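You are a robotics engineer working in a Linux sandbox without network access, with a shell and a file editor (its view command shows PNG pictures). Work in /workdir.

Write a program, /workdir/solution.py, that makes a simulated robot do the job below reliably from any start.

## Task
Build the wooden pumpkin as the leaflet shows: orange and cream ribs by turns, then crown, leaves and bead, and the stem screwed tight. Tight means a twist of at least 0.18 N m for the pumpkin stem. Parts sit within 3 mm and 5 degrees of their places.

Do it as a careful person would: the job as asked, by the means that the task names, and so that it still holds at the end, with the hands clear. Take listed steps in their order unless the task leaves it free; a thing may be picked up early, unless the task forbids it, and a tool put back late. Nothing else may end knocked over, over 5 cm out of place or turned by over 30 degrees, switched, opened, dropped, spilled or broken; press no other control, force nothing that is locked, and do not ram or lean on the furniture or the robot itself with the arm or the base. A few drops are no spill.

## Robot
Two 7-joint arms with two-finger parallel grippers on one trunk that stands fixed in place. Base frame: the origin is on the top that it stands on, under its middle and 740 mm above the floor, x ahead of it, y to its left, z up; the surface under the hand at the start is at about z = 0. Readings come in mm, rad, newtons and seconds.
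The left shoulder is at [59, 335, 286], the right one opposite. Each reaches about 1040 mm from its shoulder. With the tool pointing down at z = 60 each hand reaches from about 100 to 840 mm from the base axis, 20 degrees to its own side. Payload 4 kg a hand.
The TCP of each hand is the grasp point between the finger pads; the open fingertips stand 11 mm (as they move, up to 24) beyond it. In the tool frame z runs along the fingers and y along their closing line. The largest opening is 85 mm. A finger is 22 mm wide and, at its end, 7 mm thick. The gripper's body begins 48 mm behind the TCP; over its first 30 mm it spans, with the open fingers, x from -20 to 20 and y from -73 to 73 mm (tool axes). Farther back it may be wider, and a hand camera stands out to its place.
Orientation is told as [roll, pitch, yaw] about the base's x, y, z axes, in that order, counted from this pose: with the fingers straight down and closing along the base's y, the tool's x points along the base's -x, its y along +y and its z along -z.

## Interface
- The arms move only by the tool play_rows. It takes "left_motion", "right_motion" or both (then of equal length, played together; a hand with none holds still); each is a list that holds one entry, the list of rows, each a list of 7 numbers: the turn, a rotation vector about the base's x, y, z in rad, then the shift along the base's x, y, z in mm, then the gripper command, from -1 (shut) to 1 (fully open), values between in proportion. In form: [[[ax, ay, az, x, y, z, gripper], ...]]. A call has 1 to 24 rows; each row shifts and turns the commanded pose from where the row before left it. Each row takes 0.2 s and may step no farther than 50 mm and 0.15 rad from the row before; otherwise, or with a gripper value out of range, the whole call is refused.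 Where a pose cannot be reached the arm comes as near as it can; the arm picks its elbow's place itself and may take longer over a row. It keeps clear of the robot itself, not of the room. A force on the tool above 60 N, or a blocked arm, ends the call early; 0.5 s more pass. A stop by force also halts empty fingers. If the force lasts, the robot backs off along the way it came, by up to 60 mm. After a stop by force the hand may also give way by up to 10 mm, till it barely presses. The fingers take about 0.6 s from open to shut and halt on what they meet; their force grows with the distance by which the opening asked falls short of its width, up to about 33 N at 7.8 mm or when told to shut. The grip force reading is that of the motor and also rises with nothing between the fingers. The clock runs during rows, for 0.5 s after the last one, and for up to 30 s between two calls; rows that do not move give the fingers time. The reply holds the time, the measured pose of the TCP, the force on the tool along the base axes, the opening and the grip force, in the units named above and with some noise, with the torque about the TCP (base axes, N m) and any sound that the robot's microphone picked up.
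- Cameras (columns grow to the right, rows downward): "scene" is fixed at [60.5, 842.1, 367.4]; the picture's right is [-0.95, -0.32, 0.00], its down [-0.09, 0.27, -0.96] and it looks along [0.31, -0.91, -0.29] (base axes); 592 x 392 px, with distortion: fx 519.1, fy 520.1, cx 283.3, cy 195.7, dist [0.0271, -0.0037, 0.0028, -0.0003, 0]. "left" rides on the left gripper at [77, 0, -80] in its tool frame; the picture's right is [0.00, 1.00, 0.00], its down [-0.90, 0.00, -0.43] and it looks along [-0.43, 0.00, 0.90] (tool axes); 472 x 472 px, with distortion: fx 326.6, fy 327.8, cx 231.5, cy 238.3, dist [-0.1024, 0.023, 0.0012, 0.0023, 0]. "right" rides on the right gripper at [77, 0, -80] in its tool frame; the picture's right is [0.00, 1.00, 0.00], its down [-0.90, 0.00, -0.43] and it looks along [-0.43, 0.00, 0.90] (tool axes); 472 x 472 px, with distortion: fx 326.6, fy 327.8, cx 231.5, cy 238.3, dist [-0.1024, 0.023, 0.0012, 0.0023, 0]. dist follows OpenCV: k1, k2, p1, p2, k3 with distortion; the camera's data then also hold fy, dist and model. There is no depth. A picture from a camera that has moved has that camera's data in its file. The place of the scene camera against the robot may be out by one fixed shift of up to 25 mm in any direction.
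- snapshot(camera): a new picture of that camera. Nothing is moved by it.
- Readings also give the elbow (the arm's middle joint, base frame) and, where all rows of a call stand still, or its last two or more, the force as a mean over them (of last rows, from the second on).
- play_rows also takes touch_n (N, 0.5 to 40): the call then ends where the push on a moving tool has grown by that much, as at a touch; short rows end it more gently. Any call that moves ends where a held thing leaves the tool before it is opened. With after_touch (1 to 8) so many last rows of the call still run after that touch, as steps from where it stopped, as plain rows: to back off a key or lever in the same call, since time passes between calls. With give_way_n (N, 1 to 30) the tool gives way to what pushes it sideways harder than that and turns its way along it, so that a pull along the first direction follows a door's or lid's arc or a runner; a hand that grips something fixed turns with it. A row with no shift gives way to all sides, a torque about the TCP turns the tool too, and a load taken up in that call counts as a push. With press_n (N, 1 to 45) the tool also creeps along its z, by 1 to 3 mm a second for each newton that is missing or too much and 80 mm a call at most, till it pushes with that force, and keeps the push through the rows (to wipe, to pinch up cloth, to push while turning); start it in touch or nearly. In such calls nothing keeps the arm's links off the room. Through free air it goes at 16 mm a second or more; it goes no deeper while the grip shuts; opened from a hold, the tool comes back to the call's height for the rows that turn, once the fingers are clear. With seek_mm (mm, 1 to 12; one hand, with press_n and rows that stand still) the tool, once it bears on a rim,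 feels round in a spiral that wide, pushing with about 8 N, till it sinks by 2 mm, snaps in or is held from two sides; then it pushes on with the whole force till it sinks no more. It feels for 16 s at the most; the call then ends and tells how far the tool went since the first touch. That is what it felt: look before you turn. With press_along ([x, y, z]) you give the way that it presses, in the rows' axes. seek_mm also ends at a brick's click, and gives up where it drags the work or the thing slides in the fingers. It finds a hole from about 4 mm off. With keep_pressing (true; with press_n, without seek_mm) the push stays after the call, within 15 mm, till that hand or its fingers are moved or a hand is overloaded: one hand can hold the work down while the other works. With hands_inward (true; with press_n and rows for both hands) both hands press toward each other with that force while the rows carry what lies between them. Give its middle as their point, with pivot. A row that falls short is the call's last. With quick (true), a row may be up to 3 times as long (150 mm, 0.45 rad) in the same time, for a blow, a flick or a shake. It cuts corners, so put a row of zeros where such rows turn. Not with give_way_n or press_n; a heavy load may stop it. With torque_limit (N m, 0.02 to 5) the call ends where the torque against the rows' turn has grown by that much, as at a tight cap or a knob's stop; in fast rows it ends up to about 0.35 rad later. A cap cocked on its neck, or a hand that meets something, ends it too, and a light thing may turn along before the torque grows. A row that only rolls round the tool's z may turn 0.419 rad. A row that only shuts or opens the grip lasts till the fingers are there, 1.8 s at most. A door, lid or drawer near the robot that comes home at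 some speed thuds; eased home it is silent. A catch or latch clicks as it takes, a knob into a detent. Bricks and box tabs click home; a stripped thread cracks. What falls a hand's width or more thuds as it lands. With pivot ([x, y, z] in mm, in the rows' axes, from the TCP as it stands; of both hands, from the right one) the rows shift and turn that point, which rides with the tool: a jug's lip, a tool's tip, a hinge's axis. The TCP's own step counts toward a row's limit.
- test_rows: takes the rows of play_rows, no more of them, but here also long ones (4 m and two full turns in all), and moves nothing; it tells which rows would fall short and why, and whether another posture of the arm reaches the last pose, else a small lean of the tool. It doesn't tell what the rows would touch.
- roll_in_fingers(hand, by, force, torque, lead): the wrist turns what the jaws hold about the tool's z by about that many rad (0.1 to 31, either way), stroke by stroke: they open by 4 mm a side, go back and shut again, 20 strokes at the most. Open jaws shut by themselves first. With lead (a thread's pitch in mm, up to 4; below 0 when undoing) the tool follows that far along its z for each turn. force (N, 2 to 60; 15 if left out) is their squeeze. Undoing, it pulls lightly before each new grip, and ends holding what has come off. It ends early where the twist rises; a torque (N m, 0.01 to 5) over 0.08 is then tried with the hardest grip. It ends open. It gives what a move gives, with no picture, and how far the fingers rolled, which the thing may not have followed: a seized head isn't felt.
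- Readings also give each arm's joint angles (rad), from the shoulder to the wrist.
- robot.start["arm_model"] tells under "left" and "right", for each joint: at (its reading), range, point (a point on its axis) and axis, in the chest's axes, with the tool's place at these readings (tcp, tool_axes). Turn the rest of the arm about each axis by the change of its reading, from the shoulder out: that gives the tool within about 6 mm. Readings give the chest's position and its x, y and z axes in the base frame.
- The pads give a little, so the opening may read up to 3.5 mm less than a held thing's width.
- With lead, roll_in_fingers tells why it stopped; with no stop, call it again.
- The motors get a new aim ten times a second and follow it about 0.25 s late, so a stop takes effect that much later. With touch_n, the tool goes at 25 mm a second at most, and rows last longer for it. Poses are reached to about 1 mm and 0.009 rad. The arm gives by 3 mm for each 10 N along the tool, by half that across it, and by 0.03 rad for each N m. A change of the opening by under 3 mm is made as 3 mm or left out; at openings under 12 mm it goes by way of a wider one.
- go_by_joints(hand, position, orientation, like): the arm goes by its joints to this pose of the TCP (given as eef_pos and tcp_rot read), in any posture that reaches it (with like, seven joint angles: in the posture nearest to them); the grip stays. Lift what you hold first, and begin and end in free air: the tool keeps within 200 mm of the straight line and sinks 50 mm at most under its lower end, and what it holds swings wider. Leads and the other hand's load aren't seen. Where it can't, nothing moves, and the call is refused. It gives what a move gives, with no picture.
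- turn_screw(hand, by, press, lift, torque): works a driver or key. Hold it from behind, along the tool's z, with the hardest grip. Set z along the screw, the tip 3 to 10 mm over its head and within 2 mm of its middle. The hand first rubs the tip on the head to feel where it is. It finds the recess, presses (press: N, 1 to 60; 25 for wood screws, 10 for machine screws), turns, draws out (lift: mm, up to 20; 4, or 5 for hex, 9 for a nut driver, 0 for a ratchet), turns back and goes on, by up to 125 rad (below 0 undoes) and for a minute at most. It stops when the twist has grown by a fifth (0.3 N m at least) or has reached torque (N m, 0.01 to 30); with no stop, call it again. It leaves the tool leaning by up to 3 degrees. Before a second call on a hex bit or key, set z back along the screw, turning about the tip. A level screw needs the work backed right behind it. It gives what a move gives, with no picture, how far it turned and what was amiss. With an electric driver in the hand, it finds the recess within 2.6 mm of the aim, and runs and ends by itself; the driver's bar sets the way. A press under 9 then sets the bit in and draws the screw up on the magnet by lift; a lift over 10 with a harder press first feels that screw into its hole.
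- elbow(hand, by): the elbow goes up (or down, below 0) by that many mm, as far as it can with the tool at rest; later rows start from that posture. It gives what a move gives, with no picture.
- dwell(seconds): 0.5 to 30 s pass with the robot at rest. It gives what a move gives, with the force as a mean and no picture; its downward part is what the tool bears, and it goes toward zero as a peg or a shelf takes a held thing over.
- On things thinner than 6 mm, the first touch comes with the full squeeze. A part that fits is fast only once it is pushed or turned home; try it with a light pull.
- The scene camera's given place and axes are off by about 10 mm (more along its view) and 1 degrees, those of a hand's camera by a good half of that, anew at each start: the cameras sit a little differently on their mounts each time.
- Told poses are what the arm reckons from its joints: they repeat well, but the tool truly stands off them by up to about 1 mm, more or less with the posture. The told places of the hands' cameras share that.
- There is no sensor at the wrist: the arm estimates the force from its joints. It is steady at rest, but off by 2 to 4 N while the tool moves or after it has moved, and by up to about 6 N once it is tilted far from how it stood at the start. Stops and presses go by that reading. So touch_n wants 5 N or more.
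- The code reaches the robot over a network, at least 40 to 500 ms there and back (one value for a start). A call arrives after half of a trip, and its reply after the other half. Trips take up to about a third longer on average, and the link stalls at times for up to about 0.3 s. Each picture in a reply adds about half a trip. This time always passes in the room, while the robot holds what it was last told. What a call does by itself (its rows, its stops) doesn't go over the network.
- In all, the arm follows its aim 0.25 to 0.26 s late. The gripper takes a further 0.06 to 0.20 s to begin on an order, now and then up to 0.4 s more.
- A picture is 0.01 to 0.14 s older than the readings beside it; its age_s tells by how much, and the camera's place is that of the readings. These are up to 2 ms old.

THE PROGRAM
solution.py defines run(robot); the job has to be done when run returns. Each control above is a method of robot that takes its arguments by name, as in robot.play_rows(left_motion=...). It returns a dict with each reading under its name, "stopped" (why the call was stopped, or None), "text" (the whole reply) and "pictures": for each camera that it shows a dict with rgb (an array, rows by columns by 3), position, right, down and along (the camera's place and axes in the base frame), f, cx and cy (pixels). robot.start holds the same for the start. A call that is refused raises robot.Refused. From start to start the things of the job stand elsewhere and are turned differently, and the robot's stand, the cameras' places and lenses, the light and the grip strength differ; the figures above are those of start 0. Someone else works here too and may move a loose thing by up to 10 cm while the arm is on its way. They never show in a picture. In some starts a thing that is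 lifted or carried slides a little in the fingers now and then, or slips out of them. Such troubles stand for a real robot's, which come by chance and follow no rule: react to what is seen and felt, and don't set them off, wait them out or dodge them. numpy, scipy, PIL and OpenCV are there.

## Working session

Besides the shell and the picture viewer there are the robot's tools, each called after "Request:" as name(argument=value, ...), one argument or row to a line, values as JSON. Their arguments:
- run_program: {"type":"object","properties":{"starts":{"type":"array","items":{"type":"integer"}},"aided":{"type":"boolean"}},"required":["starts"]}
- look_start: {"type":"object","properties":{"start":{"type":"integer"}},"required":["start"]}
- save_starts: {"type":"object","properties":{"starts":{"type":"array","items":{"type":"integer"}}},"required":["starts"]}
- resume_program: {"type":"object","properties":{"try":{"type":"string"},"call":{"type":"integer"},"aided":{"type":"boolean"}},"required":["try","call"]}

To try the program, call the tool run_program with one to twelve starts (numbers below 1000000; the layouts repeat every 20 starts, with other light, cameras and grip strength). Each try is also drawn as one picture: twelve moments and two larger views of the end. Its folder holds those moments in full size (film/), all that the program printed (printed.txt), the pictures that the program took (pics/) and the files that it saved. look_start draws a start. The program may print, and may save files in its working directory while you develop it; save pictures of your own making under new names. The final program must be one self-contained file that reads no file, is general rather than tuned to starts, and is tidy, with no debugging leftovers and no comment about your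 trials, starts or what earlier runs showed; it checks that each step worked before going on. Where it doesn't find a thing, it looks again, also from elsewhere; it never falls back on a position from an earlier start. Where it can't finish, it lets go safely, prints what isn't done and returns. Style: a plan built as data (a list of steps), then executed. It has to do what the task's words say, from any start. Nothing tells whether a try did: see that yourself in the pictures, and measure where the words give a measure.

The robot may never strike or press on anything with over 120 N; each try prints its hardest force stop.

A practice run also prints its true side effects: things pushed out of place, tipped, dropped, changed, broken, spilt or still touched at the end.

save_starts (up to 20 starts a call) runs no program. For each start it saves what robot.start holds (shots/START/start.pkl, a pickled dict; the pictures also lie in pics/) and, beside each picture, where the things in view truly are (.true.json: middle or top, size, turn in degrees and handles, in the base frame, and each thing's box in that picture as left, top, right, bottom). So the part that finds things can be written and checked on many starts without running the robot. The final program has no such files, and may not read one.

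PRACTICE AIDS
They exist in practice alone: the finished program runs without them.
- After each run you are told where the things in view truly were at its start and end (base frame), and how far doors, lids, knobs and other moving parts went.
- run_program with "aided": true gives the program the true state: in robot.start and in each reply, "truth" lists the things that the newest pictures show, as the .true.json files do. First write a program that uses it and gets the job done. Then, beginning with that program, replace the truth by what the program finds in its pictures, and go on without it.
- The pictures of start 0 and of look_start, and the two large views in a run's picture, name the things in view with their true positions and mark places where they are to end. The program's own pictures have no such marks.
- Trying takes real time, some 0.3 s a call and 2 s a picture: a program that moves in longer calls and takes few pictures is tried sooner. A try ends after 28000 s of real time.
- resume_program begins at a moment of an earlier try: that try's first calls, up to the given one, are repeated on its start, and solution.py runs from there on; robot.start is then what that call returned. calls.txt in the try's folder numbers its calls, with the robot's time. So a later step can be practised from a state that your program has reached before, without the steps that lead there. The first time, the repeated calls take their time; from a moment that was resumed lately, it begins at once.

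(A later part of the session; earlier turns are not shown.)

```bash
cd /workdir && ls src dev && wc -l src/*.py
```

```text
dev:
_state.py
build.sh
c1.py
cal011.pkl
cal0_left.npy
data.py
drop.py
e1.py
e10.py
e11.py
e2.py
e3.py
e4.py
e5.py
e6.py
e7.py
e8.py
e9.py
ed.py
geo.py
k1.py
k2.py
k3.py
k4.py
k5.py
k6.py
layouts.py
lib0.py
m1.py
m10.py
m11.py
m12.py
m13.py
m14.py
m15.py
m16.py
m17.py
m18.py
m2.py
m20.py
m21.py
m22.py
m23.py
m3.py
m4.py
m5.py
m6.py
m7.py
m8.py
m9.py
mock.py
mock2.py
mont.py
n1.py
n10.py
n2.py
n3.py
n4.py
n5.py
n6.py
n7.py
n8.py
n9.py
off.py
p1.py
p2.py
p3.py
par.sh
q.npy
q1.py
q2.py
q3.py
q4.py
q5.py
q6.py
r1.py
r10.py
r11.py
r2.py
r3.py
r4.py
r5.py
r6.py
r7.py
r8.py
r9.py
render.py
short.py
so.py
spy.py
state.py
stub.py
sum.py
top.py
truths.pkl
v1.py
w1.py
x1.py
x2.py

src:
a_geometry.py
b_kit.py
c_vision.py
d_finding.py
d_finding_loose.py
e_arm.py
f_grasps.py
g_hand.py
h_moving.py
i_watching.py
j_finding_again.py
j_handling.py
k_fitting.py
l_plan.py
   235 src/a_geometry.py
    96 src/b_kit.py
   168 src/c_vision.py
   139 src/d_finding.py
    67 src/d_finding_loose.py
   212 src/e_arm.py
    78 src/f_grasps.py
   105 src/g_hand.py
   161 src/h_moving.py
   166 src/i_watching.py
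   182 src/j_finding_again.py
   190 src/j_handling.py
   307 src/k_fitting.py
   118 src/l_plan.py
  2224 total
```

```bash
cd /workdir && cat dev/build.sh dev/spy.py dev/drop.py dev/short.py dev/sum.py
```

```text
cd /workdir; cat src/*.py "$@" > solution.py


# ---- dev only
import pickle, time
np.set_printoptions(precision=2, suppress=True, linewidth=200)
class Spy:
    def __init__(s, robot):
        s._r = robot; s.start = robot.start; s.Refused = robot.Refused; s.shots = []; s.calls = []; s.states = {}; s.where = {}; s.n = 0; s.truth = robot.start.get('truth'); s.last = robot.start
        s.shots += [dict(cam=c, pic=p, truth=s.truth, n=0, read={k: v for k, v in robot.start.items() if k != 'pictures'}) for c, p in robot.start.get('pictures', {}).items()]
    def __getattr__(s, name):
        def call(**k):
            r = getattr(s._r, name)(**k); s.n += 1
            if name == 'snapshot':
                s.truth = r.get('truth') or []; s.watch()
                s.shots.append(dict(cam=k['camera'], pic=r['pictures'][k['camera']], truth=s.truth, n=s.n, read={k: v for k, v in s.last.items() if k not in ('pictures', 'arm_model')}))
            elif name != 'test_rows':
                s.last = r; s.calls.append((s.n, name, k, {a: b for a, b in r.items() if a not in ('pictures', 'text')}))
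                if r.get('stopped') and 'as much as was asked' not in r['stopped']: log(f'   [{s.n}] {name} STOPPED:', r['stopped'][:300])
                if 'sound' in r['text'] or 'heard' in r['text']: log(f'   [{s.n}] SOUND', [l for l in r['text'].split('\n') if 'sound' in l or 'heard' in l])
            return r
        return call
    def watch(s):
        for t in s.truth:
            if 'rib' not in t['name']:
                old = s.where.get(t['name']); c = np.array([*t['centre'], t['yaw']]); s.where[t['name']] = (s.n, c)
                if old and max(old[1][2], c[2]) < (100 if 'base' in t['name'] else 30) and (norm(old[1][:2] - c[:2]) > 4 or 'base' in t['name'] and abs(old[1][3] - c[3]) > 2): log('   MOVED', t['name'], old, s.n, c)
    def save(s):
        pickle.dump(s.calls, open('calls.pkl', 'wb'))
        pickle.dump(s.shots, open('shots.pkl', 'wb'))

def dev_state(shop):
    L = lambda a: None if a is None else np.asarray(a).tolist()
    return dict(things={n: (L(t.place), None if t.support is None else getattr(t.support, 'name', None) or t.support.side) for n, t in shop.things.items()},
                seats={n: t.seat and (L(t.seat.place), t.seat.support.name) for n, t in shop.things.items()}, bench=L(shop.room.bench), tints=[L(h.tint) for h in shop.hands],
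                hands={h.side: (L(h.aim), h.opening, L(h.mounting), h.calibrated, L(h.rest), L(h.camera), h.load and h.load.name, h.grasp and [L(h.grasp.pose), *h.grasp[1:]]) for h in shop.hands},
                wall=L(shop.room.wall), working=shop.working.side, start={k: shop.robot.start[k] for k in ('arm_model', 'chest position')},
                extra={k: L(v) for k, v in vars(shop).items() if k in ('top',)})
def checkpoint(shop, name=''):
    shop.robot.states[shop.robot.n] = dev_state(shop); pickle.dump(shop.robot.states, open('states.pkl', 'wb'))
    log('checkpoint', shop.robot.n, name, 't', shop.robot.last.get('time'))
def log(*a):
    with open('log.txt', 'a') as f: print(*a, file=f)
def resumed_shop(robot, n, st):
    robot.n = n; r = robot.start = dict(robot.start); r.update(st['start']); r.update(robot._r.dwell(seconds=0.5)); robot.n += 1; r.update(st['start'])
    r['pictures'] = {s: dict(rgb=np.zeros((4, 4, 3)), right=[1, 0, 0], down=[0, 1, 0], along=[0, 0, 1], position=[0, 0, 0], f=1, cx=0, cy=0) for s in ('left', 'right')}
    shop = Shop(robot); A = lambda a: None if a is None else np.array(a)
    by = {**shop.things, **{h.side: h for h in shop.hands}, None: None}
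    for n, (p, s) in st['things'].items(): shop.things[n].put(A(p), by[s])
    for h in shop.hands:
        a, h.opening, m, h.calibrated, r, c, l, g = st['hands'][h.side]; h.grasp = g and Grasp(A(g[0]), *g[1:]); h.aim, h.mounting, h.rest, h.camera, h.load = A(a), A(m), A(r), A(c), by[l]
    for n, v in st['seats'].items(): shop.things[n].seat = v and Spot(A(v[0]), by[v[1]])
    for h, t in zip(shop.hands, st['tints']): h.tint = A(t)
    shop.room.bench = A(st['bench']); shop.room.wall = A(st['wall']); shop.working = by[st['working']]
    choose_rests(shop)
    return shop

TRUE_NAMES = {'crown': 'crown disc', 'bead': 'wooden bead', 'stem': 'pumpkin stem', 'base': 'pumpkin base'}
def true_offset(shop, hand, pose, thing=None):
    thing = thing or hand.load
    if thing.shape is RACK: pose, thing = pose @ RACK_SEATS[2], shop.room.on(thing)[0] if shop.room.on(thing) else thing
    middle = carry(pose, thing.shape.middle)
    tr = min([t for t in shop.robot.truth or [] if t['name'] == TRUE_NAMES.get(thing.name, thing.name.rstrip(' 12345'))], key=lambda t: norm(t['centre'] - middle), default=None)
    if tr is None: return 'TRUE ?'
    R = np.eye(3) if hand is None else hand.pose[:3, :3].T
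    return f"TRUE {R @ (tr['centre'] - middle)} tilt {tr['tilt']} (mine {np.degrees(np.arccos(min(1, pose[2, 2]))):.1f}) yaw {tr['yaw']} (mine {np.degrees(yaw_of(pose)):.1f})"



# ---- dev only: drops parts on purpose, short plan
_follow, _dropped = Hand.follow, {}
_rng = np.random.default_rng()
def follow(self, way):
    thing = self.load
    if thing and _dropped.get(thing.name, 0) < DROP_TIMES.get(thing.name, 1) and self.robot.may_drop:
        line = np.vstack([joint_line(a, b, 0.05) for a, b in zip(way, way[1:])])
        if len(line) > 8:
            k = int(_rng.integers(1, len(line) - 4)); _dropped[thing.name] = _dropped.get(thing.name, 0) + 1
            keep = lambda l: [l[0], *l[1:-1:4], l[-1]]
            _follow(self, keep(line[:k + 1]))
            log("NOTE DROP", thing.name, thing.middle, "call", self.robot.n)
            self.opening = self.width + 14; _follow(self, keep(line[k:k + 5])); self.grip(0)
            return None
    return _follow(self, way)
Hand.follow = follow
Spy.may_drop = True
DROP_TIMES = {}


PLAN = [Step(bring, n, [free_slots]) for n in ("orange rib 1", "cream rib 1", "orange rib 2", "cream rib 2", "orange rib 3", "cream rib 3")]
import sys,re,glob
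for run in sys.argv[1:]:
  for d in sorted(glob.glob(f'/workdir/runs/{run}*')):
    L=open(d+'/log.txt').read().split('\n'); out=[]; cur=None
    for l in L:
        m=re.match(r'(\w[\w ]*?) (left|right) cost (\S+) to (.*) call (\d+) t (\S+)',l)
        if m: out.append(f"\n  {m[1].replace('orange rib ','o').replace('cream rib ','c')} {m[2][0]} c{m[3]} {'' if m[4]=='base' else m[4]} @{m[5]}:"); continue
        m=re.match(r'\s+sink to (\S+) \[(.*?)\] .* (True|False)',l)
        if m: v=m[2].split(); out.append(f" ({float(v[0]):.1f},{float(v[1]):.1f},{float(v[2]):.1f})"); continue
        if l.startswith(('MISHAP','NOTE')) or l.startswith('STOPPED') or 'MOVED' in l or 'SOUND' in l or 'STOPPED' in l or 'seek' in l: out.append(' | '+re.sub(r'play_rows STOPPED: stopped in row \d+ \(\w+ hand\):|; the commanded.*|array|\s(?=\s)','',l.strip())[:110]) if 'torque grew' not in l else None
        if l.startswith('   sits'): out.append(' sits'+re.sub(r'^   sits [a-z ]+?( \d)? (\d\.\d+) .*',r'\2',l))
    print(d.split('/')[-1],''.join(out))
```

```bash
cd /workdir && cat src/a_geometry.py src/b_kit.py
```

```text
"""Builds the wooden pumpkin: ribs by turns, then crown, leaves, bead and the stem screwed tight.

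All lengths are in mm, all poses are 4 x 4 matrices in the robot's base frame.
"""
import itertools
from collections import namedtuple
from contextlib import suppress
from copy import copy
from functools import lru_cache, partial

import cv2
import numpy as np
from numpy import radians
from numpy.linalg import inv, norm
from scipy.interpolate import CubicSpline
from scipy.ndimage import gaussian_filter, gaussian_filter1d, map_coordinates
from scipy.optimize import least_squares
from scipy.sparse.csgraph import dijkstra
from scipy.spatial.transform import Rotation


class Failed(Exception):
    """Something that was tried did not work."""


class NoWay(Failed):
    """There is no way to do something."""


class Lost(Failed):
    """A thing is not where it was thought to be."""

    def __init__(self, thing):
        super().__init__(f"the {thing.name} is not where it was")
        self.thing = thing


# ------------------------------------------------------------------ geometry

def shift(x=0.0, y=0.0, z=0.0):
    pose = np.eye(4)
    pose[:3, 3] = x, y, z
    return pose


def turn(x=0.0, y=0.0, z=0.0):
    """The pose that a rotation vector stands for."""
    pose = np.eye(4)
    pose[:3, :3] = cv2.Rodrigues(np.array([x, y, z], float))[0]
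    return pose


def nudge(change):
    """A shift and a rotation vector, six numbers, as a pose."""
    return shift(*change[:3]) @ turn(*change[3:])


def flat(x, y, yaw, z=0.0):
    return shift(x, y, z) @ turn(z=yaw)


def yaw_of(pose):
    return np.arctan2(pose[1, 0], pose[0, 0])


def level(pose):
    """The pose as it would be upright on the bench."""
    return flat(*pose[:2, 3], yaw_of(pose))


def turn_between(start, end):
    """The rotation vector, in base axes, that leads from one pose to the other."""
    return Rotation.from_matrix(end[:3, :3] @ start[:3, :3].T).as_rotvec()


def apart(first, second):
    """How far two poses differ, a turn counting as the way of a point 100 mm out."""
    return norm((first - second)[:3, 3]) + 100 * norm(first[:3, :3] - second[:3, :3]) / np.sqrt(2)


def carry(pose, points):
    """The points as they lie after a pose, or after each of a stack of poses."""
    points = np.asarray(points, float)
    if pose.ndim == 2:
        return points @ pose[:3, :3].T + pose[:3, 3]
    return points @ pose[:, :3, :3].transpose(0, 2, 1) + pose[:, None, :3, 3]


def unit(vectors):
    return vectors / np.maximum(norm(vectors, axis=-1, keepdims=True), 1e-9)


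def wrap(angle):
    return (angle + np.pi) % (2 * np.pi) - np.pi


def circle(radius, corners=48):
    angles = np.arange(corners) * 2 * np.pi / corners
    return radius * np.column_stack([np.cos(angles), np.sin(angles)])


def oblong(x0, x1, y0, y1):
    return np.array([[x0, y0], [x1, y0], [x1, y1], [x0, y1]], float)


def anticlockwise(outline):
    outline = np.asarray(outline, float)
    return outline if cv2.contourArea(outline.astype(np.float32), True) > 0 else outline[::-1]


# Points on edges, each with its direction, the normals of the two faces that meet there,
# and whether it lies on the rim of a (dark) hole.
Edges = namedtuple("Edges", "point along face other_face rim")


def edge_points(starts, ends, face, other_face, rim=False, spacing=2.5):
    counts = np.maximum(1, np.round(norm(ends - starts, axis=1) / spacing)).astype(int)
    edge = np.repeat(np.arange(len(starts)), counts)
    part = np.concatenate([(np.arange(n) + 0.5) / n for n in counts])[:, None]
    return Edges(starts[edge] + part * (ends - starts)[edge], unit(ends - starts)[edge],
                 face[edge], other_face[edge], np.full(len(edge), rim))


def join_edges(several):
    return Edges(*(np.concatenate(column) for column in zip(*several)))


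class Solid:
    """An outline drawn out along z. The levels are heights or pairs of height and scale.

    A plate is known by its top edge alone, as the lower one melts into its shadow.
    """

    def __init__(self, outline, levels, holes=(), frame=np.eye(4), plate=False):
        self.outline, self.plate = anticlockwise(outline), plate
        self.heights, self.scales = np.array([(z, 1.0) if np.isscalar(z) else z for z in levels], float).T
        self.holes = [anticlockwise(hole) for hole in holes]
        self.frame, self.inverse = frame, inv(frame)
        self.low = np.append(self.outline.min(0), self.heights[0])
        self.high = np.append(self.outline.max(0), self.heights[-1])
        self.cell = max(0.25, (self.high - self.low)[:2].max() / 300)
        self.corner = self.low[:2] - 20 * self.cell
        inside = np.zeros(((self.high - self.low)[1::-1] / self.cell).astype(int) + 41, np.uint8)
        cv2.fillPoly(inside, [np.round((self.outline - self.corner) / self.cell).astype(np.int32)], 1)
        self.field = self.cell * (cv2.distanceTransform(1 - inside, cv2.DIST_L2, 5)
                                  - cv2.distanceTransform(inside, cv2.DIST_L2, 5) + inside)

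    def moved(self, pose):
        solid = copy(self)
        solid.frame, solid.inverse = pose @ self.frame, inv(pose @ self.frame)
        return solid

    def distance(self, local):
        """Signed distance of points given in the solid's own frame."""
        z = local[..., 2]
        scale = np.interp(z, self.heights, self.scales)
        cells = (local[..., :2] / scale[..., None] - self.corner) / self.cell
        held = np.clip(cells, 0, np.array(self.field.shape[::-1]) - 1)
        index = np.round(held).astype(int)
        across = scale * (self.field[index[..., 1], index[..., 0]] + self.cell * norm(cells - held, axis=-1))
        beyond = np.maximum(self.heights[0] - z, z - self.heights[-1])
        return np.where((across > 0) & (beyond > 0), np.hypot(across, beyond), np.maximum(across, beyond))

    def blocks(self, points, eye, margin):
        """Which of the points the solid hides from the eye (both in the solid's own frame)."""
        way = eye - points
        way = np.where(np.abs(way) < 1e-6, 1e-6, way)
        room = max(margin, 0.0)
        first, last = (self.low - room - points) / way, (self.high + room - points) / way
        enter = np.maximum(np.minimum(first, last).max(1), 0)
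        leave = np.minimum(np.maximum(first, last).min(1), 1)
        hidden = leave > enter
        steps = enter[hidden, None] + (leave - enter)[hidden, None] * np.linspace(0.02, 0.98, 24)
        rays = points[hidden, None] + steps[..., None] * way[hidden, None]
        hidden[hidden] = self.distance(rays).min(1) < margin
        return hidden

    def rings(self):
        return np.array([np.column_stack([self.outline * scale, np.full(len(self.outline), z)])
                         for z, scale in zip(self.heights, self.scales)])

    @property
    def corners(self):
        return carry(self.frame, self.rings().reshape(-1, 3))

    def edges(self):
        rings = self.rings()
        ahead = np.roll(rings, -1, axis=1)
        sides = unit(np.cross((ahead - rings)[:-1], rings[1:] - rings[:-1]))
        up = np.broadcast_to([0.0, 0.0, 1.0], rings[0].shape)
        faces = [(-up, -up), (0.01 * sides[0] - up, up)] if self.plate else zip([-up, *sides], [*sides, up])
        found = [edge_points(ring, following, *pair) for ring, following, pair in zip(rings, ahead, faces)]
        found += [edge_points(rings[k], rings[k + 1], sides[k], np.roll(sides[k], 1, axis=0), spacing=1.5)
                  for k in range(len(sides))]
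        for hole in self.holes:
            ring = np.column_stack([hole, np.full(len(hole), self.heights[-1])])
            ahead = np.roll(ring, -1, axis=0)
            up = np.broadcast_to([0.0, 0.0, 1.0], ring.shape)
            found.append(edge_points(ring, ahead, up, unit(np.cross(up, ahead - ring)), True, 2.0))
        point, along, face, other_face, rim = join_edges(found)
        axes = self.frame[:3, :3].T
        return Edges(carry(self.frame, point), along @ axes, face @ axes, other_face @ axes, rim)


def block(x0, x1, y0, y1, z0, z1, **more):
    return Solid(oblong(x0, x1, y0, y1), [z0, z1], **more)


class Shape:
    """A rigid thing made of solids, with a thinned-out set of points on it for clearance checks."""

    def __init__(self, *solids, spacing=8.0):
        self.solids = solids
        self.edges = join_edges([solid.edges() for solid in solids])
        outer = self.edges.point[~self.edges.rim]
        self.points = outer[np.unique(np.round(outer / spacing), axis=0, return_index=True)[1]]
        self.low, self.high = outer.min(0), outer.max(0)
        self.middle = (self.low + self.high) / 2

    def distance(self, pose, points, within=60.0):
        """Distance of the points from the thing at this pose, exact up to the given size."""
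        local = carry(inv(pose), points)
        result = norm(np.maximum(0, np.maximum(self.low - local, local - self.high)), axis=-1)
        near = result < within
        if near.any():
            result[near] = np.min([solid.distance(carry(solid.inverse, local[near])) for solid in self.solids], 0)
        return result

    def hides(self, pose, points, eye, margin):
        hidden = np.zeros(len(points), bool)
        for solid in self.solids:
            into = solid.inverse @ inv(pose)
            hidden |= solid.blocks(carry(into, points), carry(into, eye), margin)
        return hidden


# ------------------------------------------------------------------ the shapes of the kit and of the hand

def curve(knots, count):
    knots = np.array(knots, float)
    run = np.append(0, np.cumsum(norm(np.diff(knots, axis=0), axis=1)))
    return CubicSpline(run, knots)(np.linspace(0, run[-1], count))


def slots(inner, outer, width):
    return [oblong(inner, outer, -width / 2, width / 2) @ turn(z=k * SLOT_ANGLE)[:2, :2].T for k in range(10)]


def leaf(blade):
    """A leaf: a round eye with the hole at the origin, and the blade along x."""
    blade = curve(blade, 22)
    angles = np.linspace(1, -1, 30) * (np.pi - np.arctan2(blade[0, 1], blade[0, 0]))
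    eye = norm(blade[0]) * np.column_stack([-np.cos(angles), np.sin(angles)])
    outline = np.vstack([blade[:0:-1], eye, blade[1:-1] * [1, -1]])
    return Shape(Solid(outline, [0, 8], [circle(HOLE, 16)], plate=True), spacing=5)


SLOT_ANGLE = np.pi / 5
HOLE = 4.3
ROD_TOP = 184.0
UPRIGHT = turn(x=np.pi / 2)
FLIPS = (np.eye(4), turn(z=np.pi))
BASE = Shape(Solid(circle(70, 120), [0, 8]), Solid(circle(68, 120), [8, 24], slots(42.7, 57.3, 6.6)),
             Solid(circle(11, 24), [24, 108]),
             Solid(circle(36, 60), [108, 120], slots(18.7, 31.3, 6.6)),
             Solid(circle(4, 16), [120, ROD_TOP]))

# A rib's frame is that of the base when the rib sits in the slots on the x axis.
RIB_OUTLINE = np.vstack([
    [(40, 24), (43.1, 24), (43.1, 16.7), (44.4, 15.3), (55.8, 15.3), (57.1, 16.7), (57.1, 24)],
    curve([(59.2, 24), (72.8, 32.9), (85.2, 46.5), (93.8, 63.4), (98.1, 85.6), (95.1, 107.8), (84.5, 128.2),
           (69.4, 140.8), (53.3, 143.3), (43.5, 140.8), (36.7, 134)], 50),
    [(16.4, 134), (16.4, 120.2), (19.2, 120.2), (19.2, 114.7), (20.5, 113.4), (29.8, 113.4), (31.1, 114.7), (31.1, 120.2)],
    curve([(47.6, 120.3), (57.6, 121), (67.6, 114.5), (75, 103.1), (78.4, 85.4), (75.1, 65.9), (66.3, 51.3),
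           (53.6, 41.7), (40, 39.3)], 40)])
RIB = Shape(Solid(RIB_OUTLINE, [-3, 3], frame=UPRIGHT), spacing=6)
RIB_TABS = np.array([[25.1, 0, 113.4], [50.1, 0, 15.3]])
TAB_LENGTH = 8.7

RACK_SEATS = [shift(0, 42 * k, -9.7) for k in range(-2, 3)]
RACK = Shape(block(3.3, 74.5, -105.3, 105.3, 0, 14), block(3.3, 15, -105.3, 105.3, 14, 97),
             block(3.3, 34.5, -105.3, 105.3, 97, 110), block(29, 51, -127, 127, 0, 4))

CROWN = Shape(Solid(circle(33.1, 72), [0, 12], [circle(HOLE, 16)], plate=True), spacing=5)
LARGE_LEAF = leaf([(7.7, 10.5), (14.2, 15.6), (20.8, 18.7), (28.4, 20), (37.9, 18.9), (47.4, 15), (56.8, 9.2), (66.6, 0)])
SMALL_LEAF = leaf([(8.4, 10.1), (14.2, 13.4), (22.7, 15.1), (32.2, 13.1), (41.7, 8), (50.5, 0)])
BEAD = Shape(Solid(circle(14, 36), [(0, 0.9), (3.5, 0.975), (7, 1), (10.5, 0.975), (14, 0.9)], [circle(HOLE, 16)]), spacing=5)
STEM = Shape(Solid(circle(16.1, 6), [(0, 1), (24.5, 0.753), (42.2, 0.78), (45.1, 0.65)]), spacing=5)
ROUND, LEAVES = (BASE, CROWN, BEAD), (LARGE_LEAF, SMALL_LEAF)
FLATS = np.pi / 3  # from one face of the stem to the next
STROKE = 2 * FLATS
STEM_SEAT, PITCH = 176.0, 1.0

# The leaflet on its stand: the origin is the middle of its front edge, and x points to its back.
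LEAFLET = Shape(Solid([(0, 0), (195, 0), (195, 6), (150, 6), (155, 268), (145, 268)], [-212, 212], frame=UPRIGHT))

TRUNK = Shape(Solid(circle(49, 16), [0, 55]), block(-32, 32, -32, 32, 55, 88), block(-112, 72, -26, 26, 85, 106),
              Solid(circle(18, 12), [0, 700], frame=shift(2, 0, 100) @ turn(y=-0.235)),
              block(-190, 30, -120, 120, 780, 1050))


def fingertip(width):
    """How far the fingertips stand beyond the TCP at this opening."""
    return np.sqrt(57.15 ** 2 - (width / 2 - 5.7) ** 2) - 32.8


def pad_shape(width):
    tip, gap = fingertip(width), width / 2
    outline = [(-11, tip - 38), (11, tip - 38), (11, tip - 3), (8, tip), (-8, tip), (-11, tip - 3)]
    return Shape(*(Solid(outline, [gap, gap + 7.2], frame=side @ UPRIGHT) for side in FLIPS))


def knuckle_shape(width):
    tip, gap = fingertip(width), width / 2
    outline = [(gap + 1, tip - 42), (gap + 28, tip - 42), (gap + 34, tip - 52), (64 + 0.14 * width, -66 - 0.35 * width),
               (30, -90), (max(1, 0.3 * gap), -60)]
    return Shape(block(-20, 20, -43, 43, -105, -48),
                 *(Solid(outline, [-19, 19], frame=side @ turn(z=np.pi / 2) @ UPRIGHT) for side in FLIPS))


@lru_cache(maxsize=None)
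def finger_shape(width):
    tip, gap = fingertip(width), width / 2
    return Shape(*pad_shape(width).solids, *knuckle_shape(width).solids,
                 *(block(-8, 8, gap + 7, gap + 14, tip - 42, tip - 6, frame=side) for side in FLIPS))


@lru_cache(maxsize=None)
def hand_shape(width):
    return Shape(*finger_shape(width).solids, Solid(circle(39, 12), [-200, -105]), block(-57, -30, -19, 19, -125, -86),
                 block(35, 84, -45, 45, -170, -138), block(62, 102, -15, 15, -119, -85), spacing=7)
```

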